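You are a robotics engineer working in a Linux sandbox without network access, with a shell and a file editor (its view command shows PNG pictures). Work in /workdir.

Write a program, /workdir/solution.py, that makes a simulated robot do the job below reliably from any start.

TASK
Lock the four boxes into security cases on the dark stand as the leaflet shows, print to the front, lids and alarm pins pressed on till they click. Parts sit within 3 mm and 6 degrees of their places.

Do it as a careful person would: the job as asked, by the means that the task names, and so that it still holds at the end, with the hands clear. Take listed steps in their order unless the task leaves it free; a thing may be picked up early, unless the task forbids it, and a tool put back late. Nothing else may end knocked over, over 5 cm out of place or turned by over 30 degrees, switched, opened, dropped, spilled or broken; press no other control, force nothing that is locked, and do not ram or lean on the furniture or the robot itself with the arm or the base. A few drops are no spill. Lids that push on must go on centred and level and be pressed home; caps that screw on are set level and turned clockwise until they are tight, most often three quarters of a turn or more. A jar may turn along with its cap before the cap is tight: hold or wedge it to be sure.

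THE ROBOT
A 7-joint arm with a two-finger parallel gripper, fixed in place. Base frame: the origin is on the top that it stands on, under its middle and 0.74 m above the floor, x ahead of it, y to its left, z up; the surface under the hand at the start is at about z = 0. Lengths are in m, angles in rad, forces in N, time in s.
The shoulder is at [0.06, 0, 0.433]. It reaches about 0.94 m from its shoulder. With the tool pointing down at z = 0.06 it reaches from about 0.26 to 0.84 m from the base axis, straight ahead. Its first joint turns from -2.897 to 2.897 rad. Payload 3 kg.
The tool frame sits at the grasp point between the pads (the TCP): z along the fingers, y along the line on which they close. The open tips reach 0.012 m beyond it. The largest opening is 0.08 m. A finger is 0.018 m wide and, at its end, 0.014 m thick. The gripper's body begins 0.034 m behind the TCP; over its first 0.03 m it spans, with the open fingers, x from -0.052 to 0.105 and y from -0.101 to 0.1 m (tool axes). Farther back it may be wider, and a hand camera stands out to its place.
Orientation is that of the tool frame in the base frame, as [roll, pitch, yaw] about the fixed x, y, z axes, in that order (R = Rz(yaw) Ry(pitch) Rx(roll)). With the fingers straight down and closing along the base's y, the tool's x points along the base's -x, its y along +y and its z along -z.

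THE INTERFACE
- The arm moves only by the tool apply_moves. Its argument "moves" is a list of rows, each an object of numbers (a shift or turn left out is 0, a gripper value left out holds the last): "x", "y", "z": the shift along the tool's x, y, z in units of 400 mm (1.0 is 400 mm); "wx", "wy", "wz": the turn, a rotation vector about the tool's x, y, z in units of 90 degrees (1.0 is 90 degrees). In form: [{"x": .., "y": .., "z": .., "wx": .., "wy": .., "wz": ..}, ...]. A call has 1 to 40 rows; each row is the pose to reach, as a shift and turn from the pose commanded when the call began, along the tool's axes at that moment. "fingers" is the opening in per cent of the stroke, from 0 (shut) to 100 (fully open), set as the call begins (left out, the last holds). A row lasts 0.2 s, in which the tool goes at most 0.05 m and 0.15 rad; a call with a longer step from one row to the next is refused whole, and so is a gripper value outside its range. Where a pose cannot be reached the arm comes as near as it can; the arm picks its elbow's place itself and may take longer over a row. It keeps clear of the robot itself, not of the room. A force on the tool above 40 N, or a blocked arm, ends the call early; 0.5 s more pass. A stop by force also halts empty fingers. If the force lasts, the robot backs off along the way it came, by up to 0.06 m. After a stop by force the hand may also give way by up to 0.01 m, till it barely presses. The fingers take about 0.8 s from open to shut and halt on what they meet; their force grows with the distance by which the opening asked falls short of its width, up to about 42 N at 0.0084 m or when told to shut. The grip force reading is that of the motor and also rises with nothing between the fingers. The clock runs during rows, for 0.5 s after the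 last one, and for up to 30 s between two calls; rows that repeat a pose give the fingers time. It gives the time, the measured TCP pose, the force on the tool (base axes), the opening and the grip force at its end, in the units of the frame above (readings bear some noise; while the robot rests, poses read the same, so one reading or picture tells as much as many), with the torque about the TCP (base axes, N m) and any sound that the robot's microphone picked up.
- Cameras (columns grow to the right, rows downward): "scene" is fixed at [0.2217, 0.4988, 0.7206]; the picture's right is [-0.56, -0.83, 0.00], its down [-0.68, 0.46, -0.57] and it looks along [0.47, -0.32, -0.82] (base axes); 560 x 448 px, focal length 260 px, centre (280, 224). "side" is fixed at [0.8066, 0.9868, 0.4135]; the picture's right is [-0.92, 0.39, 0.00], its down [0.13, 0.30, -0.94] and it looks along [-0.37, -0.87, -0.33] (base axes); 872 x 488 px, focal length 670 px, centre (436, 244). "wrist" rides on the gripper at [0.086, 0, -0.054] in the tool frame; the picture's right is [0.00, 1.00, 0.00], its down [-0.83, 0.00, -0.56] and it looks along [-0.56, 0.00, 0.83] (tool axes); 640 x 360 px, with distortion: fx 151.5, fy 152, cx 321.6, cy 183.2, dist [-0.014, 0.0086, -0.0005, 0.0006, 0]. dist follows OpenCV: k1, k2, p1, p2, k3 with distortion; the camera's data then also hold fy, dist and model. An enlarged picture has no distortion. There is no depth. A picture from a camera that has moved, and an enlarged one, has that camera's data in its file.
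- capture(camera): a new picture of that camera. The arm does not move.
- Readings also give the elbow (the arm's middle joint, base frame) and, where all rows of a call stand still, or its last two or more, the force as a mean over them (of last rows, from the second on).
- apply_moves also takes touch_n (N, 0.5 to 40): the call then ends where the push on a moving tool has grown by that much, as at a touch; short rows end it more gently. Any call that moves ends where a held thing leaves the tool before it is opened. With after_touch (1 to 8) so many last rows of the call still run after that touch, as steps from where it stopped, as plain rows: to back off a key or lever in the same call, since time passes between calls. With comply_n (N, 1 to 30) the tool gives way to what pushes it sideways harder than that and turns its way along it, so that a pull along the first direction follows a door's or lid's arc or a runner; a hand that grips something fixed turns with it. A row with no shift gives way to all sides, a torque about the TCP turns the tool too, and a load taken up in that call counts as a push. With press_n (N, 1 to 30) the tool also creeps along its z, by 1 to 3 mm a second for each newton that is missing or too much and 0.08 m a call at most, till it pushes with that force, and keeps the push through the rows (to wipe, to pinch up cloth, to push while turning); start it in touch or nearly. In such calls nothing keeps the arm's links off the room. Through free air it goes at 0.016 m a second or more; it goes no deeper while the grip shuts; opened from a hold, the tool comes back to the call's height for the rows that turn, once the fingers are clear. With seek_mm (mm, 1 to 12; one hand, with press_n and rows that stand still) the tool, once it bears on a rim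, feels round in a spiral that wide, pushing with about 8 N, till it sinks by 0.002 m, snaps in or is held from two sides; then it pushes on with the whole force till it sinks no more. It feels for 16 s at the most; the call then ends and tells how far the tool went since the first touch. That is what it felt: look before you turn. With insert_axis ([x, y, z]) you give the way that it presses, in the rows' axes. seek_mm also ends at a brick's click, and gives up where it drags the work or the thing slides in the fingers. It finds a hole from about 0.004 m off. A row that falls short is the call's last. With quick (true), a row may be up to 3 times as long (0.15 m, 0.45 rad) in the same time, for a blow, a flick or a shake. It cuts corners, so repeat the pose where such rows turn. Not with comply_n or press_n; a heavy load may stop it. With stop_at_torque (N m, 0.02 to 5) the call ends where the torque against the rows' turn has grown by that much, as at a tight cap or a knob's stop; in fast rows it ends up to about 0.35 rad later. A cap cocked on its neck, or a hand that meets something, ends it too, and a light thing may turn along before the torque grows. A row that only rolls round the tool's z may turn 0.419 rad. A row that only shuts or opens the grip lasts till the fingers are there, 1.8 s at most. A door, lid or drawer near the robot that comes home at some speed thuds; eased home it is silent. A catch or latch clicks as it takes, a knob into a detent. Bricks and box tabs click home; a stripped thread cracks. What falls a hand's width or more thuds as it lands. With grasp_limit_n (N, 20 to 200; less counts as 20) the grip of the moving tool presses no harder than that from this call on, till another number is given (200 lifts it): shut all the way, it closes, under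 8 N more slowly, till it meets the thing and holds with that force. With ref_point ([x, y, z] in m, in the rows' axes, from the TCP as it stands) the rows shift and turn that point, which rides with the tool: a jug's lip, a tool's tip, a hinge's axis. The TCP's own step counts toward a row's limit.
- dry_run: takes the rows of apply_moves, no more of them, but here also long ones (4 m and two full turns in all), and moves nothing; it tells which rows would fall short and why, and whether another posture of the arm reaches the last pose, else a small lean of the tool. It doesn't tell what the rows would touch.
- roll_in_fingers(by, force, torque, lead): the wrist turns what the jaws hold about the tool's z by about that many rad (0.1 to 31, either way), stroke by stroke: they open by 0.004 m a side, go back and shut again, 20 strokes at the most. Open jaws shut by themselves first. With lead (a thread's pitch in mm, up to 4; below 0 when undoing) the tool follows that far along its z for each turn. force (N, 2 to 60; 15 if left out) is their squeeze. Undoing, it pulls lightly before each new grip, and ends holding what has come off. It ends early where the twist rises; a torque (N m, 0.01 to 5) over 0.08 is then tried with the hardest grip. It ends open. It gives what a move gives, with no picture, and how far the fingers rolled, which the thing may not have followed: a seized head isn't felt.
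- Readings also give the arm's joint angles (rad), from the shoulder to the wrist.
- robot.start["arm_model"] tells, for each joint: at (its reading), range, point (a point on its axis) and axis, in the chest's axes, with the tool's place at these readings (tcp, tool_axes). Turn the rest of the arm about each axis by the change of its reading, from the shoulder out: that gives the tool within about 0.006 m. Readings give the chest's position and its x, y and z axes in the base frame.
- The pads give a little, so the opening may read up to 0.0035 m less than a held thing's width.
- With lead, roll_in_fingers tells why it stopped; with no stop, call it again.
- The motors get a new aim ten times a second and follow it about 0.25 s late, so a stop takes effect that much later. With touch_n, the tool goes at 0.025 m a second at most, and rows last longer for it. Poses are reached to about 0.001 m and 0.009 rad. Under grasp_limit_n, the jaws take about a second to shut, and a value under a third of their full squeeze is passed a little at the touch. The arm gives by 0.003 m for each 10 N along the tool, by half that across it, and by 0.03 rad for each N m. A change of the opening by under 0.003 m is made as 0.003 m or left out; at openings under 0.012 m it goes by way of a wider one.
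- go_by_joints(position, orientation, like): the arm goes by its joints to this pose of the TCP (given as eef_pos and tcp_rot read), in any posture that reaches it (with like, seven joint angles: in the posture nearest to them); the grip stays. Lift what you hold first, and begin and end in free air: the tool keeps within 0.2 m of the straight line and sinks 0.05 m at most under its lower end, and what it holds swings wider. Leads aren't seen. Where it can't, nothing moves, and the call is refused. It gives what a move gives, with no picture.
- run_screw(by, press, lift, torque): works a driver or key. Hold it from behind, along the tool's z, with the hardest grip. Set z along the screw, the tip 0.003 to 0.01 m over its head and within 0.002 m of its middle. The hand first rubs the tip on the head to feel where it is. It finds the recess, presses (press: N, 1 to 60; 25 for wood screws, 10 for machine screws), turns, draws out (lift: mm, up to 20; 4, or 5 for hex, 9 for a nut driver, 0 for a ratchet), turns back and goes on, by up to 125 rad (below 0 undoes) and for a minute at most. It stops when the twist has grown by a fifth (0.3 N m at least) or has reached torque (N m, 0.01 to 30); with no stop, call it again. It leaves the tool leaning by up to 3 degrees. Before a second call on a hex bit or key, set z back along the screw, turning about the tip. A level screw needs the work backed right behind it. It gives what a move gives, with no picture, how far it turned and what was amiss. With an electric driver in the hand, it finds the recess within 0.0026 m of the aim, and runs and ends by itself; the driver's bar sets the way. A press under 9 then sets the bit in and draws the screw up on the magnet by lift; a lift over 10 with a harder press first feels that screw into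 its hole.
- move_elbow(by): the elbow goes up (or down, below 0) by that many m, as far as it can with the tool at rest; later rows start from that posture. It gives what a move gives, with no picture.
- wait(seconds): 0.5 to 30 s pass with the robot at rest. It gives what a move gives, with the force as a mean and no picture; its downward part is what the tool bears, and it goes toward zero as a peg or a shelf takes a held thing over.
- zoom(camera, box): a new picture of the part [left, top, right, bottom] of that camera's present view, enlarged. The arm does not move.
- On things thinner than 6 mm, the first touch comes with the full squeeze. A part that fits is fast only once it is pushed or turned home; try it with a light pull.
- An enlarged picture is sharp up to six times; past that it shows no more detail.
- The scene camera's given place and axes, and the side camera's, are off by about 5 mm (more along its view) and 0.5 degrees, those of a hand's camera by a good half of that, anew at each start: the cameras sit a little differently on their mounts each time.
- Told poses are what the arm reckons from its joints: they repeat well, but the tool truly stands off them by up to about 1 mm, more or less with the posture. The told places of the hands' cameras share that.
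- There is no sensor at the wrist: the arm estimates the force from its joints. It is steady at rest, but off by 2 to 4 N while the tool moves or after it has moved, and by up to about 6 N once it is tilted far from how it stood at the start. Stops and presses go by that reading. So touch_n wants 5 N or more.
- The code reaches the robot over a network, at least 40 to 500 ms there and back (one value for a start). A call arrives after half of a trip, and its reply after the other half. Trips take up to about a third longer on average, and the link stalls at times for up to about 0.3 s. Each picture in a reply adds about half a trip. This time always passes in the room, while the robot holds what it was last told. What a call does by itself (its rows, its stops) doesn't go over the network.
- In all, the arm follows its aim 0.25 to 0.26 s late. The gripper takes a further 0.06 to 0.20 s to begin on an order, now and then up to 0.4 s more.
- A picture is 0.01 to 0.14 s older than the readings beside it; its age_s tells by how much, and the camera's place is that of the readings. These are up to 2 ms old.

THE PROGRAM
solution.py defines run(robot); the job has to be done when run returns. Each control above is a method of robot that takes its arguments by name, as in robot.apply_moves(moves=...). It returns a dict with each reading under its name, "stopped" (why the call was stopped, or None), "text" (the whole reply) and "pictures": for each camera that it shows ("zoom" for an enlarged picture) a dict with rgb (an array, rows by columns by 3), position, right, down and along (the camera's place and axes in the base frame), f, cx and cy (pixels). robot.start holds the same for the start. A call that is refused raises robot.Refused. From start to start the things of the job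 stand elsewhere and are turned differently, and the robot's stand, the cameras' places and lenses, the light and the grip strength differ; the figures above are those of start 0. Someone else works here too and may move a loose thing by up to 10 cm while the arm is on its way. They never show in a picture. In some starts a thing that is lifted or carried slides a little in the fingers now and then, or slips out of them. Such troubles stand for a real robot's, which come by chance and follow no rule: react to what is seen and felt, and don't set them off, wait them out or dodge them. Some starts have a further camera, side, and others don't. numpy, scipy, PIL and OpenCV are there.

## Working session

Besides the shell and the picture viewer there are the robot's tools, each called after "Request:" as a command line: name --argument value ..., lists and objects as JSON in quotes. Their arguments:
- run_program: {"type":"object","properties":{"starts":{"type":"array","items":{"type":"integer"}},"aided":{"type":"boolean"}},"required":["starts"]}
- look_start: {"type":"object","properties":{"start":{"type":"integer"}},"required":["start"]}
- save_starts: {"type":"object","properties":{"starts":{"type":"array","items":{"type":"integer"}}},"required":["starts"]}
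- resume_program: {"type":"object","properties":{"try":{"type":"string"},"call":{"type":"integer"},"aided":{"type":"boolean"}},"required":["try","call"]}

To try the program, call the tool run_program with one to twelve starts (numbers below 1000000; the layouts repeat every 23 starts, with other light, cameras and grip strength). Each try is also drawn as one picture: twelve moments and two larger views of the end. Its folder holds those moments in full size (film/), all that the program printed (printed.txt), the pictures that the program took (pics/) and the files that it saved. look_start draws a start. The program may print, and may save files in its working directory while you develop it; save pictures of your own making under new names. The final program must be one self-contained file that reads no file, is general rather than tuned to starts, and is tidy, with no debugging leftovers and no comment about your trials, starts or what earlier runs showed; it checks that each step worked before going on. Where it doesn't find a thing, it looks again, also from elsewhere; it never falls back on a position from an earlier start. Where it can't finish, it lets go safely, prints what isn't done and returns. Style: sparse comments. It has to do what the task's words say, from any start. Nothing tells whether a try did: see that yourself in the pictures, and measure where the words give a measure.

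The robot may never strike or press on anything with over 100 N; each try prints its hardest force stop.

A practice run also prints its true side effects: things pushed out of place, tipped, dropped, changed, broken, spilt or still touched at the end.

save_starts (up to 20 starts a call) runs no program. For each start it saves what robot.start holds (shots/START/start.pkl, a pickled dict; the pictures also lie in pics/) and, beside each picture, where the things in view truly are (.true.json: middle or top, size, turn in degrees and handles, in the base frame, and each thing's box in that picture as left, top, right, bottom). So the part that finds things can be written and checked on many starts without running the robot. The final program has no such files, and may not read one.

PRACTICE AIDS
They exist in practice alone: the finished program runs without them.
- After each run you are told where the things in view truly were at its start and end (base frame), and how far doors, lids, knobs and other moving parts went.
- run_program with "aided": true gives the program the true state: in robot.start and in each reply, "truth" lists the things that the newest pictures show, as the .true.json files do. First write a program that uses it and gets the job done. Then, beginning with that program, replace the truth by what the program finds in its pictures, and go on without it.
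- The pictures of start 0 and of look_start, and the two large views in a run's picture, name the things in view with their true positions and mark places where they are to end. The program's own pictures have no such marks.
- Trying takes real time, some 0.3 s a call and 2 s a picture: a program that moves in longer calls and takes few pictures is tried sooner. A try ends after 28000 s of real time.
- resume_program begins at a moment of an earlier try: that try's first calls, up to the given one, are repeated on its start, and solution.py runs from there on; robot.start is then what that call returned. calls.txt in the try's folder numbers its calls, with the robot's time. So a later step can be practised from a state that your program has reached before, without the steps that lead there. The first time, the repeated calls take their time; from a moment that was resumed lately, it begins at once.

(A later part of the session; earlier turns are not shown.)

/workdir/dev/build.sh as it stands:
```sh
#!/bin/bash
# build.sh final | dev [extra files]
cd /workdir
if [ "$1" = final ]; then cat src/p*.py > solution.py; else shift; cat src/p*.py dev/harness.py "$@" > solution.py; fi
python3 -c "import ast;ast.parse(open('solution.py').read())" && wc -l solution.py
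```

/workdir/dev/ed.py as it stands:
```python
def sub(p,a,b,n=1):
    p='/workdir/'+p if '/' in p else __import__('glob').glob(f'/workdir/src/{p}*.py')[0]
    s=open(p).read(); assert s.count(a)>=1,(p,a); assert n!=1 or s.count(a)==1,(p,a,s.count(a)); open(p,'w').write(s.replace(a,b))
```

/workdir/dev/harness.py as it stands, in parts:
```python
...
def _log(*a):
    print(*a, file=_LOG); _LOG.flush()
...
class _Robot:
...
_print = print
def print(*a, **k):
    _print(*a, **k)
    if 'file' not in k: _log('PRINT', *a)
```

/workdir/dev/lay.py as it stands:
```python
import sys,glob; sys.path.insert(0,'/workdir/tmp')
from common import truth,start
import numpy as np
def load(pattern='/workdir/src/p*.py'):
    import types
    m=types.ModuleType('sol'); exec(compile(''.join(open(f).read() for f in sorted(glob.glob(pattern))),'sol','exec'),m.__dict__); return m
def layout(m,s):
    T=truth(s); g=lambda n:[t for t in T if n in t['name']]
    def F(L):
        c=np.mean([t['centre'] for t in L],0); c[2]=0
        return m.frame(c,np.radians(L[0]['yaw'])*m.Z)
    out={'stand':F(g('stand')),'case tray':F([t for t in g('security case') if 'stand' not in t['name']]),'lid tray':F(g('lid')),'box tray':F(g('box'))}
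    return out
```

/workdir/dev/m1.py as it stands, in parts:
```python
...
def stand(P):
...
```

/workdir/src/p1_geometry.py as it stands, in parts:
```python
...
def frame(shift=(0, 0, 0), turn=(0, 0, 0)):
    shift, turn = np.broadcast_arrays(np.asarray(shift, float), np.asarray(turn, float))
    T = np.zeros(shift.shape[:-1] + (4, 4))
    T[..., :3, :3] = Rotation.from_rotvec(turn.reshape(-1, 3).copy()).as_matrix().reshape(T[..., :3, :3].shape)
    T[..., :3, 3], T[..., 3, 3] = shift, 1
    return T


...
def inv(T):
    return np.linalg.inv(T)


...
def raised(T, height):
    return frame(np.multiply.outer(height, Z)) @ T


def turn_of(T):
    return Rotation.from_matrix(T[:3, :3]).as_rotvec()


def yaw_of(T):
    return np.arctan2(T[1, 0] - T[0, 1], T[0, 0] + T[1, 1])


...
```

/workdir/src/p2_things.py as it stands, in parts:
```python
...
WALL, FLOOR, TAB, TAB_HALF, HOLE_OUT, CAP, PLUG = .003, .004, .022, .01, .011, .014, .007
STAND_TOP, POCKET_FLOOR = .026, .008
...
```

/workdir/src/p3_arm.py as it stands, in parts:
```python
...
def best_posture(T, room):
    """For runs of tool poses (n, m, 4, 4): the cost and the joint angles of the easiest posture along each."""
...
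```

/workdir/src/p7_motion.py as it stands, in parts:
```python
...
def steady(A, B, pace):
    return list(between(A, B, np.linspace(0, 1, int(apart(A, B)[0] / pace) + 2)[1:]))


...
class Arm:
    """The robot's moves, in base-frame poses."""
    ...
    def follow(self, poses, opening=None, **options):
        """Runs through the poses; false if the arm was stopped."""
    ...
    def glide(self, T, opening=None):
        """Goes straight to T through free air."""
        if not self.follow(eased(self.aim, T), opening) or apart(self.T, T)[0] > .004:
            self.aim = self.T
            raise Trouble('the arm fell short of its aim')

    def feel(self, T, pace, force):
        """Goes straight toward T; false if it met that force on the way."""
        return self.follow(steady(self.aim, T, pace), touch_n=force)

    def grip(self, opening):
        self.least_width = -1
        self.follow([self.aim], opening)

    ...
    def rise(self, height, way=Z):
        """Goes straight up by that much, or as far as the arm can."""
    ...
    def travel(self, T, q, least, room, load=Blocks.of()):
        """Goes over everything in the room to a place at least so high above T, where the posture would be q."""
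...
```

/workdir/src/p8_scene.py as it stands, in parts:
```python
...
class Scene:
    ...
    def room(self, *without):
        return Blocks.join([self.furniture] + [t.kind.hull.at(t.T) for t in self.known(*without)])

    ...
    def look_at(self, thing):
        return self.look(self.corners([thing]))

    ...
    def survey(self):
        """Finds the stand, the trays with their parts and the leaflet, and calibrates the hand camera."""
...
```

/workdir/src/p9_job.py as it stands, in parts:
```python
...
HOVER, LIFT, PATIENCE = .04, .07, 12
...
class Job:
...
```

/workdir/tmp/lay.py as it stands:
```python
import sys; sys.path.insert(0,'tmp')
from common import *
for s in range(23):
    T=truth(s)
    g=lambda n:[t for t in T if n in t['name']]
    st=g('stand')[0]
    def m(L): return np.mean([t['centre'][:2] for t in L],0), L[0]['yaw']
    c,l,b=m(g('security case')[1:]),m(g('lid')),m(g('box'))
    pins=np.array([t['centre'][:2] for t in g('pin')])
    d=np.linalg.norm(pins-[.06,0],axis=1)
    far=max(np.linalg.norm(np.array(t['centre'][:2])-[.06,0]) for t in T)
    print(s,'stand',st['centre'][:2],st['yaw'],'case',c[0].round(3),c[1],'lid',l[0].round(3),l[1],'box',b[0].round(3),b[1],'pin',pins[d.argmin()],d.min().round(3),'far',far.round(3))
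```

```bash
cd /workdir && cat dev/t17.py; cat dev/tests.py; grep -n "advance after\|^pick\|PRINT\|EXTRA" runs/012_start9/log.txt | tail -50 | cut -c1-260
```

```text
from lay import *
import pickle,time
m=load(); np.set_printoptions(precision=2,suppress=True,linewidth=200)
exec(open('harness.py').read().split("_KINDS =")[1].split('_advance =')[0].join(["_KINDS =",""]),m.__dict__)
st=pickle.load(open('/workdir/runs/012_start9/states.pkl','rb')); k=[k for k in sorted(st) if k<403][-1]
class J: pass
j=J(); sc=j.scene=m.Scene.__new__(m.Scene); m._restore(j,st[k])
class A: T=m.frame((.47,.1,.34),np.pi*m.Y)
sc.arm=A; sc.fence([sc.stand,*sc.trays.values()])
pl=m.Planner(sc); steps=pl.open_steps(m.PIN)
step=min(steps,key=lambda s:np.linalg.norm(s.home()[:2,3]-(.06,0))); print(step.home()[:3,3])
g=pl.grips[m.PIN]; m.PLATE=m.MOUNT; sc.fence([sc.stand,*sc.trays.values()]); room=sc.room(*[t for t in sc.things if len(sys.argv)>1 and 'tall' in t.kind.name])
tools=((step.home()@m.frame(turn=np.outer(np.arange(72),2*np.pi/72*m.Z)))[None]@g.T[:,None]); gi=np.repeat(np.arange(len(g.T)),72); tools=tools.reshape(-1,4,4)
hc=m.hand_cost(tools,g.opening[gi],room); ok=np.isfinite(hc); print(len(hc),ok.sum())
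tools,gi,hc=tools[ok],gi[ok],hc[ok]

rows=[]
for i in range(len(tools)):
    q=m.postures(m.raised(tools[i],np.array([0,.036])),.08)
    slack=np.nan_to_num(np.minimum(q-m.LIMITS[:,0],m.LIMITS[:,1]-q),nan=-1).min((0,2)); k=(slack>0)&(np.nan_to_num(np.ptp(q,axis=0)).max(1)<.6)
    if k.any():
        a,b=m.arm_gaps(q[:,k],room); P=m.HAND.at(tools[i]).gap(m.MOUNT); P2=m.fingers(g.opening[gi[i]]).at(tools[i]).gap(m.MOUNT)
        sco=np.minimum(np.minimum(a.min(0),b.min(0)),slack[k]*.3); j=sco.argmax(); rows.append((min(sco[j],P-.01,P2-.005),i,a[:,j],b[:,j],q[0,k][j],P,P2))
rows.sort(key=lambda r:-r[0])
for s,i,a,b,q,P,P2 in rows[:16]: print(f'{s*1e3:.0f} hc {hc[i]:.2f} tilt {np.arccos(-tools[i,2,2]):.2f} z',tools[i,:3,2],'x',tools[i,:3,0],'q',q,(a*1e3).round(),(b*1e3).round(),round(P*1e3),round(P2*1e3),(g.T[gi[i],:3,3]*1e3).round())
# ---- practice only: lets go of lids and pins before the press so that the fingertip push gets used
_press = Job.press; _cnt = [0]
def _p(self, tool, clicks):
    if self.held is None: return _press(self, tool, clicks)
Job.press = _p
_lower = Job.lower
def _lw(self, tool, step):
    if step.final and step.kind is PIN:
        _cnt[0] += 1; arm = self.arm
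        arm.glide(raised(tool, step.entry + .004)); arm.feel(raised(tool, step.entry - (.011, .015, .02, .025)[_cnt[0] % 4]), .002, 8); return True
    return _lower(self, tool, step)
Job.lower = _lw
973:== advance after call 528
974:PRINT no place to set the pin down
976:== advance after call 529
977:PRINT no place to set the pin down
979:== advance after call 530
980:PRINT no place to set the pin down
982:== advance after call 531
983:PRINT no place to set the pin down
985:== advance after call 532
986:PRINT no place to set the pin down
988:== advance after call 533
989:PRINT no place to set the pin down
991:== advance after call 534
992:PRINT no place to set the pin down
994:== advance after call 535
995:PRINT no place to set the pin down
997:== advance after call 536
998:PRINT no place to set the pin down
1000:== advance after call 537
1001:PRINT no place to set the pin down
1003:== advance after call 538
1004:PRINT no place to set the pin down
1006:== advance after call 539
1007:PRINT no place to set the pin down
1009:== advance after call 540
1010:PRINT no place to set the pin down
1012:== advance after call 541
1013:PRINT no place to set the pin down
1015:== advance after call 542
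1016:PRINT no place to set the pin down
1018:== advance after call 543
1019:PRINT no place to set the pin down
1021:== advance after call 544
1022:PRINT no place to set the pin down
1024:== advance after call 545
1025:PRINT no place to set the pin down
1027:== advance after call 546
1028:PRINT no place to set the pin down
1030:== advance after call 547
1031:PRINT no place to set the pin down
1033:== advance after call 548
1034:PRINT no place to set the pin down
1036:== advance after call 549
1037:PRINT no place to set the pin down
1039:== advance after call 550
1040:PRINT no place to set the pin down
1042:  #552 EXTRA None ["out of reach, approached as far as the arm can: row 1 (row 1: the arm would meet the robot's body; short by 0.005 m and 0.0 rad)"]
1044:  #553 EXTRA None ['heard: thud']
1046:  #554 EXTRA None ['out of reach, approached as far as the arm can: row 3 (row 3: joint 6 at its end (1 is at the shoulder); short by 0.009 m and 0.0 rad)']
1048:PRINT Not in place: 4 x pin.
```

```bash
cd /workdir && grep -n "advance after\|^pick\|PRINT\|EXTRA" runs/012_start9/log.txt | grep -v "force on the tool ch\|heard: snap" | awk -F: '$1>560 && $1<930' | cut -c1-230 | head -50; cd dev && python3 t17.py; cat /workdir/runs/018_start47/log.txt | grep -c .; cat /workdir/runs/01[5-8]*/log.txt | grep -i "robot's body\|out of reach" | cut -c1-220 | head -20
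```

```text
576:== advance after call 352
577:pick wide lid cost 0.34 tcp [-8. -0. 17.] x [ 0.88 -0.    0.47]
598:== advance after call 369
599:pick tall lid cost 0.85 tcp [-16.   0.  17.] x [ 0.74 -0.    0.67]
619:== advance after call 385
620:pick tall lid cost 1.09 tcp [11.  0. 16.] x [-0.   -0.93  0.36]
641:== advance after call 402
642:pick pin cost 4.43 tcp [ 0.  0. 17.] x [ 0.71  0.52 -0.47]
660:  #423 EXTRA None ["out of reach, approached as far as the arm can: row 9 (row 9: the arm would meet the robot's body; short by 0.005 m and 0.017 rad)"]
663:  #425 EXTRA None ["out of reach, approached as far as the arm can: row 5 (row 5: the arm would meet the robot's body; short by 0.005 m and 0.017 rad)"]
666:  #426 EXTRA None ["out of reach, approached as far as the arm can: row 1 (row 1: the arm would meet the robot's body; short by 0.006 m and 0.0 rad)"]
668:PRINT the arm fell short of its aim
670:== advance after call 427
671:PRINT no place to set the pin down
673:== advance after call 428
674:PRINT no place to set the pin down
676:== advance after call 429
677:PRINT no place to set the pin down
679:== advance after call 430
680:PRINT no place to set the pin down
682:== advance after call 431
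683:PRINT no place to set the pin down
685:== advance after call 432
686:PRINT no place to set the pin down
688:== advance after call 433
689:PRINT no place to set the pin down
691:== advance after call 434
692:PRINT no place to set the pin down
694:== advance after call 435
695:PRINT no place to set the pin down
697:== advance after call 436
698:PRINT no place to set the pin down
700:== advance after call 437
701:PRINT no place to set the pin down
703:== advance after call 438
704:PRINT no place to set the pin down
706:== advance after call 439
707:PRINT no place to set the pin down
709:== advance after call 440
710:PRINT no place to set the pin down
712:== advance after call 441
713:PRINT no place to set the pin down
715:== advance after call 442
716:PRINT no place to set the pin down
718:== advance after call 443
719:PRINT no place to set the pin down
721:== advance after call 444
722:PRINT no place to set the pin down
724:== advance after call 445
725:PRINT no place to set the pin down
[ 0.16 -0.05  0.09]
18864 468
1 hc 0.46 tilt 0.49 z [-0.46 -0.09 -0.88] x [ 0.87  0.17 -0.47] q [ 0.45  0.72 -0.7   2.73 -2.43 -0.39 -1.15] [ 77. 112.] [5. 7.] 37 6 [ 0.  0. 17.]
1 hc 0.46 tilt 0.49 z [-0.46 -0.09 -0.88] x [ 0.87  0.17 -0.47] q [-2.62 -0.75  2.35  2.76 -2.29 -0.42 -1.31] [ 77. 112.] [5. 7.] 37 6 [ 0.  0. 17.]
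-1 hc 0.09 tilt 0.37 z [-0.34 -0.1  -0.93] x [ 0.9   0.26 -0.36] q [ 0.26  0.57 -0.52  2.78 -2.68 -0.21 -0.99] [87. 97.] [-0.  3.] 31 4 [ 0.  0. 16.]
-1 hc 0.09 tilt 0.37 z [-0.34 -0.1  -0.93] x [ 0.9   0.26 -0.36] q [ 0.29  0.57 -0.59  2.8  -2.55 -0.21 -1.15] [87. 96.] [-0.  3.] 31 4 [ 0.  0. 16.]
-1 hc 0.09 tilt 0.37 z [-0.35 -0.07 -0.93] x [ 0.92  0.18 -0.36] q [-2.78 -0.59  2.37  2.87 -2.19 -0.25 -1.55] [ 86. 104.] [-1.  4.] 34 7 [ 0.  0. 16.]
-1 hc 0.09 tilt 0.37 z [-0.35 -0.07 -0.93] x [ 0.92  0.18 -0.36] q [ 2.8  -0.53 -2.68  2.92  2.   -0.29  1.09] [ 86. 105.] [-1.  4.] 34 7 [ 0.  0. 16.]
-2 hc 0.91 tilt 0.49 z [-0.45 -0.13 -0.88] x [ 0.85  0.24 -0.47] q [-2.56 -0.77  2.34  2.77 -2.26 -0.4  -1.39] [ 76. 111.] [5. 5.] 31 3 [ 0.  0. 14.]
-2 hc 0.91 tilt 0.49 z [-0.45 -0.13 -0.88] x [ 0.85  0.24 -0.47] q [-2.56 -0.77  2.34  2.77 -2.26 -0.4  -1.39] [ 76. 111.] [5. 5.] 31 3 [ 0.  0. 14.]
-2 hc 0.46 tilt 0.49 z [-0.45 -0.13 -0.88] x [ 0.85  0.24 -0.47] q [-2.65 -0.71  2.45  2.73 -2.47 -0.36 -1.15] [ 78. 113.] [5. 5.] 33 3 [ 0.  0. 17.]
-2 hc 0.46 tilt 0.49 z [-0.45 -0.13 -0.88] x [ 0.85  0.24 -0.47] q [ 0.52  0.73 -0.74  2.75 -2.4  -0.38 -1.23] [ 78. 113.] [5. 5.] 33 3 [ 0.  0. 17.]
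-2 hc 0.98 tilt 0.37 z [-0.36 -0.04 -0.93] x [ 0.93  0.1  -0.36] q [ 0.28  0.59 -0.71  2.84 -2.28 -0.25 -1.39] [ 85. 101.] [-2.  3.] 38 9 [ 0.  0. 16.]
-2 hc 0.98 tilt 0.37 z [-0.36 -0.04 -0.93] x [ 0.93  0.1  -0.36] q [-2.86 -0.59  2.43  2.84 -2.28 -0.25 -1.39] [ 85. 101.] [-2.  3.] 38 9 [ 0.  0. 16.]
-3 hc 0.46 tilt 0.49 z [-0.44 -0.17 -0.88] x [ 0.82  0.32 -0.47] q [-2.58 -0.72  2.41  2.75 -2.44 -0.35 -1.23] [ 80. 115.] [-1.  1.] 29 2 [ 0.  0. 17.]
-3 hc 0.46 tilt 0.49 z [-0.44 -0.17 -0.88] x [-0.82 -0.32  0.47] q [ 0.63  0.75 -0.82  2.78 -2.28 -0.38  1.73] [ 80. 115.] [-2.  1.] 29 2 [ 0.  0. 17.]
-3 hc 0.46 tilt 0.49 z [-0.44 -0.17 -0.88] x [-0.82 -0.32  0.47] q [-2.43 -0.8   2.24  2.81 -2.13 -0.43  1.57] [ 80. 115.] [-2.  1.] 29 2 [ 0.  0. 17.]
-3 hc 0.46 tilt 0.49 z [-0.44 -0.17 -0.88] x [ 0.82  0.32 -0.47] q [-2.72 -0.67  2.62  2.7  -2.77 -0.32 -0.83] [ 80. 115.] [-1.  1.] 29 2 [ 0.  0. 17.]
528
```

Request:
look_start --start 9

```text
time_s: 0.0
eef_pos: [0.4735, 0.1065, 0.3369]
tcp_rot: [3.141, 0.0, -3.142]
wrist_force: [0.0, 0.0, 0.0]
ft_torque: [0.0, 0.0, 0.0]
grip_width: 0.0802
gripper_force: 0.0
joint angles: [0.218, -0.223, 0.033, 2.587, 0.01, 0.778, 0.244]
elbow: [0.069, 0.005, 0.759]
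chest position: [-0.0002, -0.0001, 0.4331]
chest axes: [[1.0, 0.0, 0.0], [0.0, 1.0, 0.0], [0.0, 0.0, 1.0]]
pictures: runs/023_start9/pics/000_scene.png, runs/023_start9/pics/000_wrist.png, runs/023_start9/pics/000_side.png
```

View /workdir/runs/023_start9/pics/000_side.png

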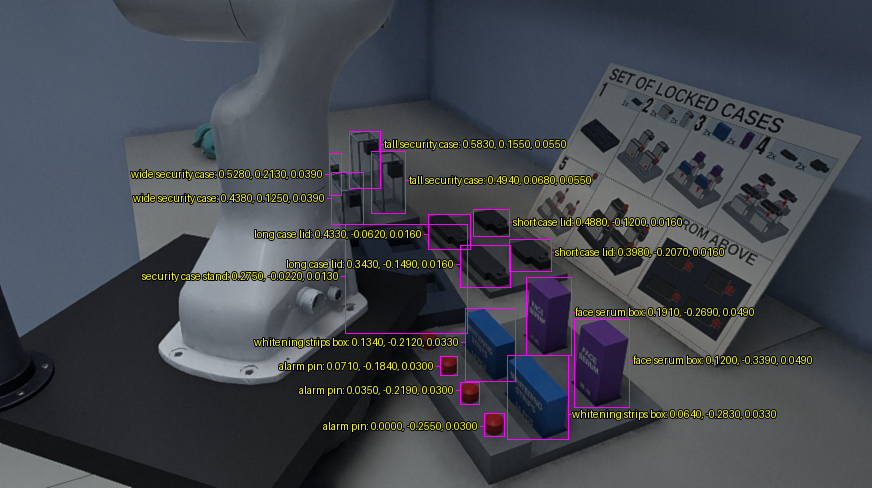

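```bash
cd /workdir && sed -n 641,668p runs/012_start9/log.txt | cut -c1-200; sed -n 1040,1050p runs/012_start9/log.txt | cut -c1-200; ls runs | tail -30 | tr '\n' ' '; grep -h "stand" runs/012_start9/log.txt | awk '{print $(NF-3),$(NF-2),$(NF-1),$NF}' | tail -22 | tr '\n' ';'
```

```text
== advance after call 402
pick pin cost 4.43 tcp [ 0.  0. 17.] x [ 0.71  0.52 -0.47]
  #403 t880 n5 z259.9   [-0.5 -0.5  0.5  0.7 -3.3 -0.9] F [ 1. -0. -1.] w80.2
  #405 t888 swing [  -0. -254.  274.] [-1.7 -0.3 -0.1  2.8 -0.1  1.1 -3.1] dq 0.01 w80.2
  #406 t890 n8 z113.7 o31  [ 0.1  0.2 -0.1  3.2 -0.9  0.7] F [ 2. -0. -0.] w31.2
  see[108] pin 0.77 [ 1.6  1.1 -0.5  0.1  0.  -0. ] f603 [  -0.4 -255.3   36.4] -134.9
  #408 t891 n3 z73.2 o31  [-0.1  0.  -0.3  1.3 -0.5  0.7] F [-0.  0. -0.] w31.2
  #409 t893 n5 z53.2   [-0.3 -0.3 -0.1  1.3 -0.5  0.7] F [ 1. -1.  4.] w31.2 9
  #410 t894 n1 z53.2 o0  [-0.3 -0.3 -0.1  1.3 -0.5  0.7] F [ 1. -1.  2.] w17.5
  (pick cpu 10.6)
put 
  #411 t899 n4 z116.2   [ 0.1  0.9 -0.4  1.3 -0.5  0.7] F [ 1. -0. -2.] w17.5
  #412 go_by_joints REFUSED it found no way there; nothing moved
  #414 go_by_joints REFUSED it found no way there; nothing moved
  #416 t904 swing [ 127. -372.  185.] [-1.2  0.2  0.1  2.8  1.2 -0.2 -1.2] dq 0.09 w17.1
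  #417 go_by_joints REFUSED it found no way there; nothing moved
  #419 go_by_joints REFUSED it found no way there; nothing moved
  #421 go_by_joints REFUSED it found no way there; nothing moved
  #422 go_by_joints REFUSED it found no way there; nothing moved
  #423 EXTRA None ["out of reach, approached as far as the arm can: row 9 (row 9: the arm would meet the robot's body; short by 0.005 m and 0.017 rad)"]
  #423 t910 n11 z181.8   [  3.6 -13.3  -1.9  20.7 -16.1  60.2] F [ 1. -2. -0.] w17.1
  #424 go_by_joints REFUSED it found no way there; nothing moved
  #425 EXTRA None ["out of reach, approached as far as the arm can: row 5 (row 5: the arm would meet the robot's body; short by 0.005 m and 0.017 rad)"]
  #425 t912 n14 z189.7   [ 19.8 -58.4  -9.9  93.4 -62.7 257.7] F [ 0. -1. -1.] w17.1
  #425 t912 swing [ 185. -110.  180.] [-0.3  0.3  0.4  2.8  2.7 -0.6  0.2] dq 0.25 w17.1
  #426 EXTRA None ["out of reach, approached as far as the arm can: row 1 (row 1: the arm would meet the robot's body; short by 0.006 m and 0.0 rad)"]
  #426 t913 n3 z164.7   [ 19.8 -58.5  15.   93.4 -62.7 257.7] F [ 0. -1. -1.] w17.1
PRINT the arm fell short of its aim
PRINT no place to set the pin down
  #551 t1024 n1 z179.7   [ 0.  0.  0. -0.  0.  0.] F [ 0. -1. -1.] w17.5
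  #552 EXTRA None ["out of reach, approached as far as the arm can: row 1 (row 1: the arm would meet the robot's body; short by 0.005 m and 0.0 rad)"]
  #552 t1025 n36 z0.0   [  0.    0.  179.7  -0.    0.    0. ] F [ 0. -1. -1.] w17.5 6
  #553 EXTRA None ['heard: thud']
  #553 t1026 n1 z0.0 o31  [  0.    0.  179.7  -0.    0.    0. ] F [ 0. -1. -1.] w30.4
  #554 EXTRA None ['out of reach, approached as far as the arm can: row 3 (row 3: joint 6 at its end (1 is at the shoulder); short by 0.009 m and 0.0 rad)']
  #554 t1027 n6 z100.0   [  0.7   0.1 120.7  -5.5  -0.1   5.9] F [ 1.  0. -1.] w30.4
PRINT Not in place: 4 x pin.
correction [-1.2  0.3  6.2 -0.8 -6.4  2.6]
012_start12 012_start13 012_start14 012_start16 012_start9 013_start12 014_start9 015_start23 015_start25 015_start26 015_start27 015_start30 015_start38 015_start40 015_start43 016_start38 016_start40 017_start24 017_start42 018_start47 018_start51 018_start52 018_start54 018_start57 018_start61 018_start63 018_start64 018_start67 018_start68 023_start9 [274.9 -22.4 -1.3] -143.6;[275.4 -22.4 -1.3] -143.5;[275.2 -21.9 -1.2] -143.6;[275.3 -22.1 -1.4] -143.4;-21.7 -2. ] -143.5;[275.3 -21.7 -1.5] -143.5;[275.4 -21.9 -1.4] -143.4;[275.7 -22. -1.7] -143.5;[277.2 -27.8 -0.9] -139.3;[279.6 -29.9 0.3] -150.8;[275.4 -22.6 -0.9] -143.3;[275.7 -22.3 -1.5] -143.4;[275.5 -21.9 -1.4] -143.5;[283.6 -46.1 0.3] -126.9;[282.8 -26.3 0.7] -151.1;[275.4 -21.7 -1.9] -143.4;[275.7 -22.4 -2.2] -143.6;[275.4 -22.1 -1.6] -143.5;[274.9 -22.2 -1.3] -143.7;[274.7 -22.2 -0.9] -143.6;[274.8 -22.2 -0.4] -143.8;[274.8 -20.6 -0.5] -144.0;
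```

```bash
cd /workdir && cd dev && python3 - <<'E'
from ed import sub
sub('p9','''        arm.glide(raised(tool, entry + .016))
        free = arm.follow(steady(arm.aim, above, .005) + steady(above, inside, .002), touch_n=8)
''','''        arm.glide(raised(tool, entry + .016))
        load = arm.force[2]
        free = arm.follow(steady(arm.aim, above, .005) + steady(above, inside, .002), touch_n=8)
        free = free and not (step.slide and arm.force[2] > load + 3.5)
''')
E
cat > p9probe.py <<'E'
def run(robot):
    robot = _Robot(robot); job = Job(robot); arm, sc = job.arm, job.scene
    sc.survey()
    home = sc.stand.T @ frame((.055 + .041 + HOLE_OUT, -.04, POCKET_FLOOR + .07 + CAP))
    _print('pin place', home[:3, 3])
    # which tool poses does the robot accept at the pin's place
    def ask(T):
        D = inv(arm.aim) @ T
        row = dict(zip(('x', 'y', 'z', 'wx', 'wy', 'wz'), np.r_[D[:3, 3] / .4, turn_of(D) / (np.pi / 2)].tolist()))
        try: return robot.r.dry_run(moves=[row])['text'].replace('\n', ' | ')
        except robot.Refused as e: return 'REFUSED ' + str(e)
    out = []
    for az in (-.9, -.6, -.3, 0, .2, .4):
        for tilt in (.25, .37, .49, .61, .73):
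            for flip in (0, 1):
                T = frame(turn=az * Z) @ frame(turn=(np.pi + tilt) * Y) @ frame(turn=flip * np.pi * Z)
                T[:3, 3] = home[:3, 3] + .017 * Z
                out.append((az, tilt, flip, T.tolist(), ask(T))); _log('ASK', az, tilt, flip, T[:3, 2].round(2), out[-1][-1])
    _pk.dump(out, open('asks.pkl', 'wb'))
    # is the stand loose
    spot = sc.stand.T @ frame((-.07, .04, 0)); tool = frame(spot[:3, 3] + .027 * Z, yaw_of(spot) * Z) @ frame(turn=np.pi * Y)
    best = min(((best_posture(raised(T, np.array([0, .05]))[None], sc.room()), T) for T in (tool, tool @ frame(turn=np.pi * Z))), key=lambda o: o[0][0][0])
    tool = best[1]; arm.grip(0)
    arm.travel(tool, best[0][1][0, 0], HOVER, sc.room()); arm.glide(raised(tool, .02)); arm.feel(tool, .003, 9)
    _print('drag', arm.feel(frame(-.04 * sc.stand.T[:3, 0]) @ tool, .003, 20), arm.force)
    arm.glide(frame(.003 * sc.stand.T[:3, 0]) @ arm.aim); arm.rise(.08)
    sc.look_at(sc.stand)
E
cd .. && dev/build.sh dev dev/p9probe.py
```

```text
1914 solution.py
```

Request:
run_program --starts '[9]' --aided true

```text
start 9: the program ran to its end; ended at 78 s after 93 calls; force stops 1, the hardest at 40 N; side effects: none; picture: runs/024_start9/film.png
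truly, at the start (base frame, m): security case stand middle [0.275, -0.022, 0.013], turned -143.0 degrees; tall security case middle [0.583, 0.155, 0.055], turned -136.0 degrees; face serum box middle [0.191, -0.269, 0.049], turned -135.0 degrees; tall security case middle [0.494, 0.068, 0.055], turned -136.0 degrees; face serum box middle [0.12, -0.339, 0.049], turned -135.0 degrees; wide security case middle [0.528, 0.213, 0.039], turned -136.0 degrees; whitening strips box middle [0.134, -0.212, 0.033], turned -135.0 degrees; wide security case middle [0.438, 0.125, 0.039], turned -136.0 degrees; whitening strips box middle [0.064, -0.283, 0.033], turned -135.0 degrees; short case lid middle [0.488, -0.12, 0.016], turned -136.0 degrees; alarm pin middle [0.0, -0.255, 0.03], turned -135.0 degrees; short case lid middle [0.398, -0.207, 0.016], turned -136.0 degrees; alarm pin middle [0.035, -0.219, 0.03], turned -135.0 degrees; long case lid middle [0.433, -0.062, 0.016], turned -136.0 degrees; alarm pin middle [0.071, -0.184, 0.03], turned -135.0 degrees; long case lid middle [0.343, -0.149, 0.016], turned -136.0 degrees
truly, at the end (base frame, m): security case stand middle [0.28, -0.019, 0.013], turned -143.0 degrees; tall security case middle [0.583, 0.155, 0.055], turned -136.0 degrees; face serum box middle [0.191, -0.269, 0.049], turned -135.0 degrees; tall security case middle [0.494, 0.068, 0.055], turned -136.0 degrees; face serum box middle [0.12, -0.339, 0.049], turned -135.0 degrees; wide security case middle [0.528, 0.213, 0.039], turned -136.0 degrees; whitening strips box middle [0.134, -0.212, 0.033], turned -135.0 degrees; wide security case middle [0.438, 0.125, 0.039], turned -136.0 degrees; whitening strips box middle [0.064, -0.283, 0.033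], turned -135.0 degrees; short case lid middle [0.488, -0.12, 0.016], turned -136.0 degrees; alarm pin middle [0.0, -0.255, 0.03], turned -135.0 degrees; short case lid middle [0.398, -0.207, 0.016], turned -136.0 degrees; alarm pin middle [0.035, -0.219, 0.03], turned -135.0 degrees; long case lid middle [0.433, -0.062, 0.016], turned -136.0 degrees; alarm pin middle [0.071, -0.184, 0.03], turned -135.0 degrees; long case lid middle [0.343, -0.149, 0.016], turned -136.0 degrees
pin place [ 0.16558671 -0.05358669  0.092     ]
drag False [ 0.1 -0.8 -1.1]
```

```bash
cd /workdir && grep ASK runs/024_start9/log.txt | cut -c1-330 | sed 's/would fall short//' | awk 'NR<=4' ; grep ASK runs/024_start9/log.txt | python3 -c "
import sys,re
for l in sys.stdin:
    p=l.split(); print(p[1],p[2],p[3],l[l.index(']')+1:].strip()[-130:])
" | awk 'NR%2==1' ; tail -14 runs/024_start9/log.txt | cut -c1-220
```

```text
ASK -0.9 0.25 0 [-0.15  0.19 -0.97] : row 1 (row 1: joint 2, 4 at its end (1 is at the shoulder); short by 0.245 m and 0.279 rad; no clear posture reaches the last pose from here)
ASK -0.9 0.25 1 [-0.15  0.19 -0.97] : row 1 (row 1: joint 2, 4 at its end (1 is at the shoulder); short by 0.237 m and 1.745 rad; no clear posture reaches the last pose from here; it does with the tool turned by [0.07, 0.506, 0.087] rad about the base axes)
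ASK -0.9 0.37 0 [-0.22  0.28 -0.93] : row 1 (row 1: joint 2, 4 at its end (1 is at the shoulder); short by 0.232 m and 0.297 rad; no clear posture reaches the last pose from here; it does with the tool turned by [0.07, 0.506, 0.14] rad about the base axes)
ASK -0.9 0.37 1 [-0.22  0.28 -0.93] : row 1 (row 1: joint 2, 4 at its end (1 is at the shoulder); short by 0.212 m and 1.553 rad; no clear posture reaches the last pose from here; it does with the tool turned by [0.07, 0.506, 0.14] rad about the base axes)
-0.9 0.25 0 1: joint 2, 4 at its end (1 is at the shoulder); short by 0.245 m and 0.279 rad; no clear posture reaches the last pose from here)
-0.9 0.37 0 ad; no clear posture reaches the last pose from here; it does with the tool turned by [0.07, 0.506, 0.14] rad about the base axes)
-0.9 0.49 0 ; no clear posture reaches the last pose from here; it does with the tool turned by [0.087, 0.489, 0.175] rad about the base axes)
-0.9 0.61 0 ; no clear posture reaches the last pose from here; it does with the tool turned by [0.105, 0.471, 0.209] rad about the base axes)
-0.9 0.73 0  no clear posture reaches the last pose from here; it does with the tool turned by [-0.244, 0.314, 0.349] rad about the base axes)
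-0.6 0.25 0 1: joint 2, 4 at its end (1 is at the shoulder); short by 0.249 m and 0.122 rad; no clear posture reaches the last pose from here)
-0.6 0.37 0 1: joint 2, 4 at its end (1 is at the shoulder); short by 0.237 m and 0.192 rad; no clear posture reaches the last pose from here)
-0.6 0.49 0  no clear posture reaches the last pose from here; it does with the tool turned by [-0.052, 0.489, 0.175] rad about the base axes)
-0.6 0.61 0  no clear posture reaches the last pose from here; it does with the tool turned by [-0.035, 0.471, 0.209] rad about the base axes)
-0.6 0.73 0  no clear posture reaches the last pose from here; it does with the tool turned by [-0.017, 0.454, 0.244] rad about the base axes)
-0.3 0.25 0 1: joint 2, 4 at its end (1 is at the shoulder); short by 0.254 m and 0.192 rad; no clear posture reaches the last pose from here)
-0.3 0.37 0 1: joint 2, 4 at its end (1 is at the shoulder); short by 0.247 m and 0.262 rad; no clear posture reaches the last pose from here)
-0.3 0.49 0 1: joint 2, 4 at its end (1 is at the shoulder); short by 0.237 m and 0.297 rad; no clear posture reaches the last pose from here)
-0.3 0.61 0  no clear posture reaches the last pose from here; it does with the tool turned by [-0.175, 0.436, 0.209] rad about the base axes)
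-0.3 0.73 0 ; no clear posture reaches the last pose from here; it does with the tool turned by [-0.07, 0.209, 0.122] rad about the base axes)
0 0.25 0  1: joint 2, 4 at its end (1 is at the shoulder); short by 0.26 m and 0.384 rad; no clear posture reaches the last pose from here)
0 0.37 0  rad; no clear posture reaches the last pose from here; it does with the tool turned by [0.0, 0.524, 0.0] rad about the base axes)
0 0.49 0  rad; no clear posture reaches the last pose from here; it does with the tool turned by [0.0, 0.524, 0.0] rad about the base axes)
0 0.61 0  rad; no clear posture reaches the last pose from here; it does with the tool turned by [0.0, 0.262, 0.0] rad about the base axes)
0 0.73 0  rad; no clear posture reaches the last pose from here; it does with the tool turned by [0.0, 0.262, 0.0] rad about the base axes)
0.2 0.25 0 1: joint 2, 4 at its end (1 is at the shoulder); short by 0.261 m and 0.524 rad; no clear posture reaches the last pose from here)
0.2 0.37 0 ; no clear posture reaches the last pose from here; it does with the tool turned by [0.262, 0.436, -0.14] rad about the base axes)
0.2 0.49 0  no clear posture reaches the last pose from here; it does with the tool turned by [0.122, 0.209, -0.087] rad about the base axes)
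0.2 0.61 0  no clear posture reaches the last pose from here; it does with the tool turned by [0.105, 0.209, -0.105] rad about the base axes)
0.2 0.73 0  no clear posture reaches the last pose from here; it does with the tool turned by [0.105, 0.209, -0.122] rad about the base axes)
0.4 0.25 0 1: joint 2, 4 at its end (1 is at the shoulder); short by 0.266 m and 0.663 rad; no clear posture reaches the last pose from here)
0.4 0.37 0 1: joint 2, 4 at its end (1 is at the shoulder); short by 0.264 m and 0.681 rad; no clear posture reaches the last pose from here)
0.4 0.49 0 1: joint 2, 4 at its end (1 is at the shoulder); short by 0.263 m and 0.698 rad; no clear posture reaches the last pose from here)
0.4 0.61 0  1: joint 2, 4 at its end (1 is at the shoulder); short by 0.26 m and 0.733 rad; no clear posture reaches the last pose from here)
0.4 0.73 0 1: joint 2, 4 at its end (1 is at the shoulder); short by 0.258 m and 0.768 rad; no clear posture reaches the last pose from here)
ASK 0.4 0.49 0 [-0.43 -0.18 -0.88] would fall short: row 1 (row 1: joint 2, 4 at its end (1 is at the shoulder); short by 0.263 m and 0.698 rad; no clear posture reaches the last pose from here)
ASK 0.4 0.49 1 [-0.43 -0.18 -0.88] would fall short: row 1 (row 1: joint 2, 4 at its end (1 is at the shoulder); short by 0.295 m and 1.763 rad; no clear posture reaches the last pose from here)
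ASK 0.4 0.61 0 [-0.53 -0.22 -0.82] would fall short: row 1 (row 1: joint 2, 4 at its end (1 is at the shoulder); short by 0.26 m and 0.733 rad; no clear posture reaches the last pose from here)
ASK 0.4 0.61 1 [-0.53 -0.22 -0.82] would fall short: row 1 (row 1: joint 2, 4 at its end (1 is at the shoulder); short by 0.3 m and 1.815 rad; no clear posture reaches the last pose from here)
ASK 0.4 0.73 0 [-0.61 -0.26 -0.75] would fall short: row 1 (row 1: joint 2, 4 at its end (1 is at the shoulder); short by 0.258 m and 0.768 rad; no clear posture reaches the last pose from here)
ASK 0.4 0.73 1 [-0.61 -0.26 -0.75] would fall short: row 1 (row 1: joint 2, 4 at its end (1 is at the shoulder); short by 0.305 m and 1.868 rad; no clear posture reaches the last pose from here)
  #26 t66 n1 z366.9 o0  [-0.1  0.3 -0.  -2.4 -0.9  4.1] F [ 0. -2. -1.] w0.0
  #27 t70 swing [356. -12.  67.] [-0.   0.5 -0.   2.9 -0.  -0.3 -0.7] dq 0.0 w0.0
  #28 t70 n2 z47.0   [ 0.1 -0.1  0.1 -0.9  1.8 -0.2] F [-1.  0. -1.] w0.0
  #29 t72 n7 z27.0   [ 0.1 -0.   0.2  0.3  0.2 -0.2] F [ 1. -2.  0.] w0.0 9
  #30 EXTRA stopped in row 11: the force on the tool passed its limit at 40 N (the readings are from after the stop); the commanded pose is now the measured one ['stopped in row 11: the force on the tool passed its limit
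  #30 t75 n14 z27.0  FAIL [-14.7 -10.1   0.5  -1.3   7.8   1.8] F [ 0. -1. -1.] w0.0 20
  #31 t76 n2 z27.5   [-0.1  0.2 -0.1 -0.   0.  -2. ] F [ 1. -1. -1.] w0.0
  #32 t78 n5 z107.5   [-0.7  0.1 -0.2  0.4 -2.2 -2. ] F [ 1. -1. -1.] w0.0
```

```bash
cd /workdir && cat > dev/p9probe2.py <<'E'
def run(robot):
    robot = _Robot(robot); arm = Arm(robot)
    way = frame(turn=np.radians(-143.4) * Z)[:3, 0] * -1
    arm.follow(steady(arm.aim, frame(.016 * way) @ arm.aim, .004))
    for k in range(14):
        ok = arm.follow(steady(arm.aim, frame(.002 * way) @ arm.aim, .0008))
        _print(k, ok, arm.force.round(1), ((arm.aim - arm.T)[:3, 3] * 1e3).round(1), (arm.T[:3, 3] * 1e3).round(1))
        if not ok: break
    arm.glide(frame(-.008 * way) @ arm.aim); arm.rise(.08)
E
dev/build.sh dev dev/p9probe2.py; tail -12 runs/024_start9/calls.txt; cd dev; python3 t17.py 1 | head -8
```

```text
1896 solution.py
82 63.9 s dry_run
83 64.0 s dry_run
84 64.1 s dry_run
85 64.2 s dry_run
86 66.2 s apply_moves
87 69.5 s go_by_joints
88 70.5 s apply_moves
89 72.5 s apply_moves
90 75.2 s apply_moves
91 76.2 s apply_moves
92 77.8 s apply_moves
93 77.9 s zoom
[ 0.16 -0.05  0.09]
18864 724
7 hc 0.65 tilt 0.98 z [-0.83 -0.02 -0.56] x [-0.56 -0.01  0.83] q [-1.68 -1.22  2.2   2.76  1.09  1.44 -0.99] [ 70. 102.] [ 9. 11.] 57 12 [ 0.  0. 16.]
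7 hc 0.00 tilt 0.98 z [-0.83 -0.02 -0.56] x [ 0.56  0.01 -0.83] q [ 1.61 -0.88 -2.24  2.77 -1.05  1.37 -2.51] [ 70. 102.] [ 9. 11.] 57 12 [ 0.  0. 16.]
7 hc 0.00 tilt 0.98 z [-0.83 -0.02 -0.56] x [ 0.56  0.01 -0.83] q [ 1.61 -0.88 -2.24  2.77 -1.05  1.37 -2.51] [ 70. 102.] [ 9. 11.] 57 12 [ 0.  0. 16.]
7 hc 0.65 tilt 0.98 z [-0.83 -0.02 -0.56] x [-0.56 -0.01  0.83] q [-1.68 -1.22  2.2   2.76  1.09  1.44 -0.99] [ 70. 102.] [ 9. 11.] 57 12 [ 0.  0. 16.]
7 hc 0.00 tilt 0.85 z [-0.75 -0.02 -0.66] x [ 0.66  0.01 -0.75] q [-2.5  -0.46  2.55  2.94  0.34  0.72 -3.55] [80. 73.] [ 9. 11.] 56 12 [ 0.  0. 17.]
7 hc 0.00 tilt 0.85 z [-0.75 -0.02 -0.66] x [ 0.66  0.01 -0.75] q [ 2.05 -0.47 -2.53  2.9  -0.79  0.9  -2.75] [80. 81.] [9. 9.] 56 12 [ 0.  0. 17.]
```

Request:
resume_program --try "024_start9" --call 89

```text
start 9: the program ran to its end; ended at 81 s after 7 calls; force stops 1, the hardest at 40 N; side effects: none; picture: runs/025_start9/film.png
truly, at the start (base frame, m): security case stand middle [0.275, -0.022, 0.013], turned -143.0 degrees; tall security case middle [0.583, 0.155, 0.055], turned -136.0 degrees; face serum box middle [0.191, -0.269, 0.049], turned -135.0 degrees; tall security case middle [0.494, 0.068, 0.055], turned -136.0 degrees; face serum box middle [0.12, -0.339, 0.049], turned -135.0 degrees; wide security case middle [0.528, 0.213, 0.039], turned -136.0 degrees; whitening strips box middle [0.134, -0.212, 0.033], turned -135.0 degrees; wide security case middle [0.438, 0.125, 0.039], turned -136.0 degrees; whitening strips box middle [0.064, -0.283, 0.033], turned -135.0 degrees; short case lid middle [0.488, -0.12, 0.016], turned -136.0 degrees; alarm pin middle [0.0, -0.255, 0.03], turned -135.0 degrees; short case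 lid middle [0.398, -0.207, 0.016], turned -136.0 degrees; alarm pin middle [0.035, -0.219, 0.03], turned -135.0 degrees; long case lid middle [0.433, -0.062, 0.016], turned -136.0 degrees; alarm pin middle [0.071, -0.184, 0.03], turned -135.0 degrees; long case lid middle [0.343, -0.149, 0.016], turned -136.0 degrees
truly, at the end (base frame, m): security case stand middle [0.277, -0.021, 0.013], turned -143.0 degrees; tall security case middle [0.583, 0.155, 0.055], turned -136.0 degrees; face serum box middle [0.191, -0.269, 0.049], turned -135.0 degrees; tall security case middle [0.494, 0.068, 0.055], turned -136.0 degrees; face serum box middle [0.12, -0.339, 0.049], turned -135.0 degrees; wide security case middle [0.528, 0.213, 0.039], turned -136.0 degrees; whitening strips box middle [0.134, -0.212, 0.033], turned -135.0 degrees; wide security case middle [0.438, 0.125, 0.039], turned -136.0 degrees; whitening strips box middle [0.064, -0.283, 0.033], turned -135.0 degrees; short case lid middle [0.488, -0.12, 0.016], turned -136.0 degrees; alarm pin middle [0.0, -0.255, 0.03], turned -135.0 degrees; short case lid middle [0.398, -0.207, 0.016], turned -136.0 degrees; alarm pin middle [0.035, -0.219, 0.03], turned -135.0 degrees; long case lid middle [0.433, -0.062, 0.016], turned -136.0 degrees; alarm pin middle [0.071, -0.184, 0.03], turned -135.0 degrees; long case lid middle [0.343, -0.149, 0.016], turned -136.0 degrees
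0 True [-2.8 -2.5  0.2] [1.2 0.7 0.5] [368.9  -2.4  26.7]
1 True [-6.4 -5.9  1.5] [2.8 1.9 0.5] [368.9  -2.4  26.7]
2 True [-7.4 -6.8  2.1] [3.2 2.1 0.7] [370.1  -1.4  26.5]
3 False [ 0.3 -1.5  0.4] [0. 0. 0.] [370.5  -0.2  26.9]
```

```bash
cd /workdir && tail -12 runs/025_start9/log.txt | cut -c1-520; ls runs/025_start9/film | head -20
```

```text
  #1 t74 n4 z27.2   [-0.1  0.1 -0.5  0.  -0.  -0. ] F [-1. -0. -1.] w0.0
  #2 t75 n3 z27.2   [-1.2 -0.7 -0.5 -0.4  2.2 -2. ] F [-3. -2.  0.] w0.0
  #3 t76 n3 z27.2   [-2.8 -1.9 -0.5 -1.4  5.2 -3. ] F [-6. -6.  2.] w0.0
  #4 t78 n3 z27.2   [-3.2 -2.1 -0.7 -2.6  6.8 -3. ] F [-7. -7.  2.] w0.0
  #5 EXTRA stopped in row 3: the force on the tool passed its limit at 40 N (the readings are from after the stop); the commanded pose is now the measured one ['stopped in row 3: the force on the tool passed its limit at 40 N (the readings are from after the stop); the commanded pose is now the measured one']
  #5 t79 n3 z27.2  FAIL [-4.4 -2.1 -0.3 -2.6  6.8 -2. ] F [ 0. -2.  0.] w0.0
  #6 t80 n2 z26.9   [-0.6 -0.3  0.3  0.  -0.   0. ] F [ 0. -1.  1.] w0.0
  #7 t81 n5 z106.9   [-0.6 -0.9  0.1 -0.   0.   0. ] F [-0.  0. -1.] w0.0
00_0s.png
01_26s.png
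02_35s.png
03_45s.png
04_50s.png
05_56s.png
06_56s.png
07_61s.png
08_70s.png
09_75s.png
10_81s.png
11_81s.png
```

View /workdir/runs/025_start9/film.png

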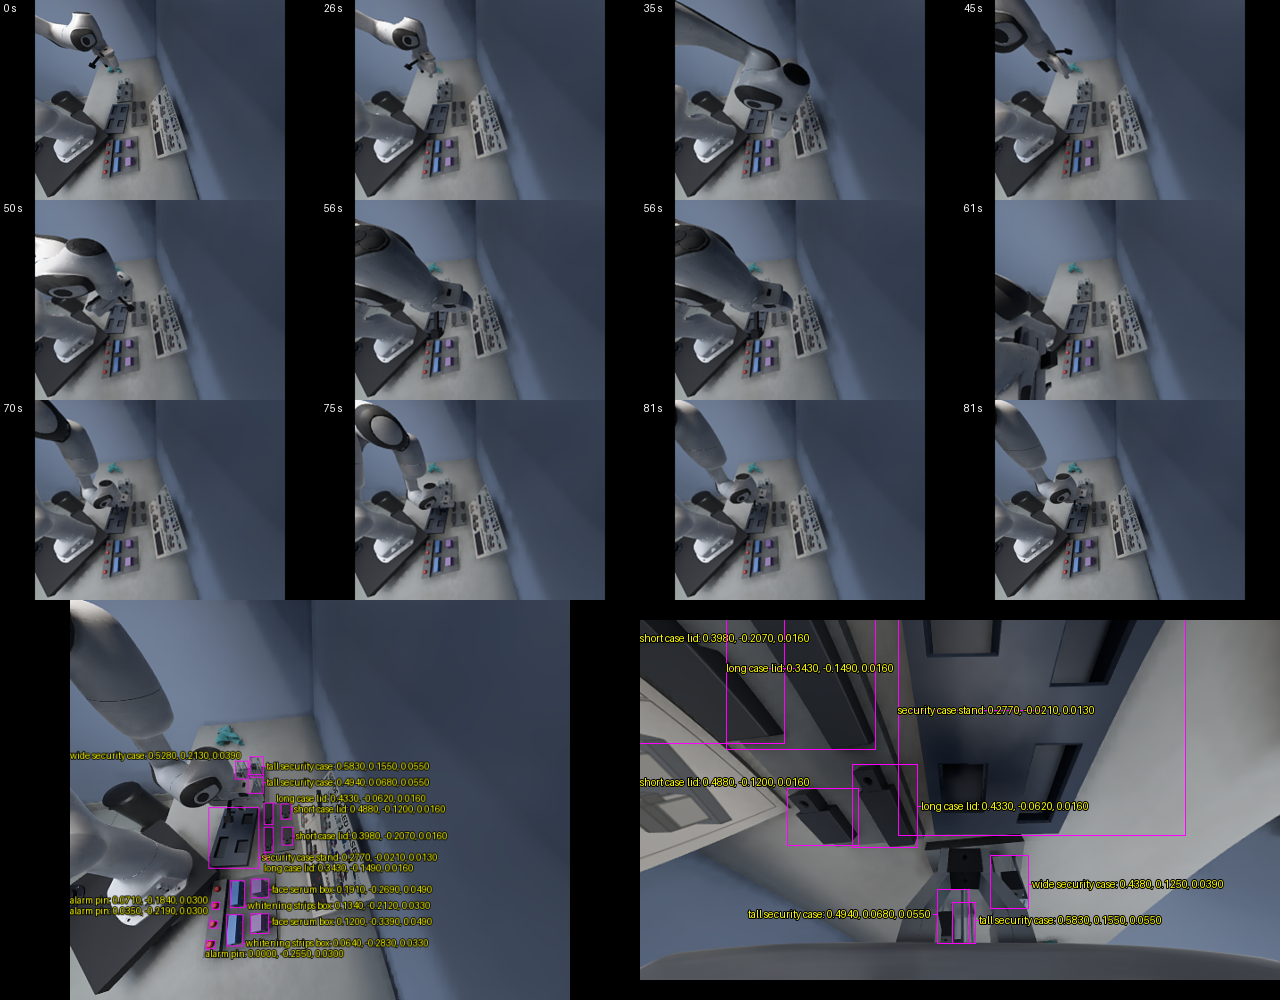

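```bash
cd /workdir && cat > dev/p9probe2.py <<'E'
def run(robot):
    robot = _Robot(robot); arm = Arm(robot)
    S = frame((.275, -.022, 0), np.radians(-143.4) * Z)
    arm.rise(.04)
    tool = S @ frame((-.07, -.0015, .026)) @ frame(turn=np.pi * Y)
    if tool[:3, 0] @ arm.T[:3, 0] < 0: tool = tool @ frame(turn=np.pi * Z)
    arm.glide(raised(tool, .03), .048); arm.grip(.048); _print(arm.feel(tool, .004, 9)); arm.grip(0); _print(arm.width)
    for way, n in ((-S[:3, 0], 6), (S[:3, 1], 5)):
        for k in range(n):
            ok = arm.follow(steady(arm.aim, frame(.004 * way) @ arm.aim, .0015))
            _print(k, ok, arm.force.round(1), ((arm.aim - arm.T)[:3, 3] * 1e3).round(1), (arm.T[:3, 3] * 1e3).round(1))
            if not ok: break
    arm.grip(.048); arm.rise(.08)
E
dev/build.sh dev dev/p9probe2.py
```

```text
1900 solution.py
```

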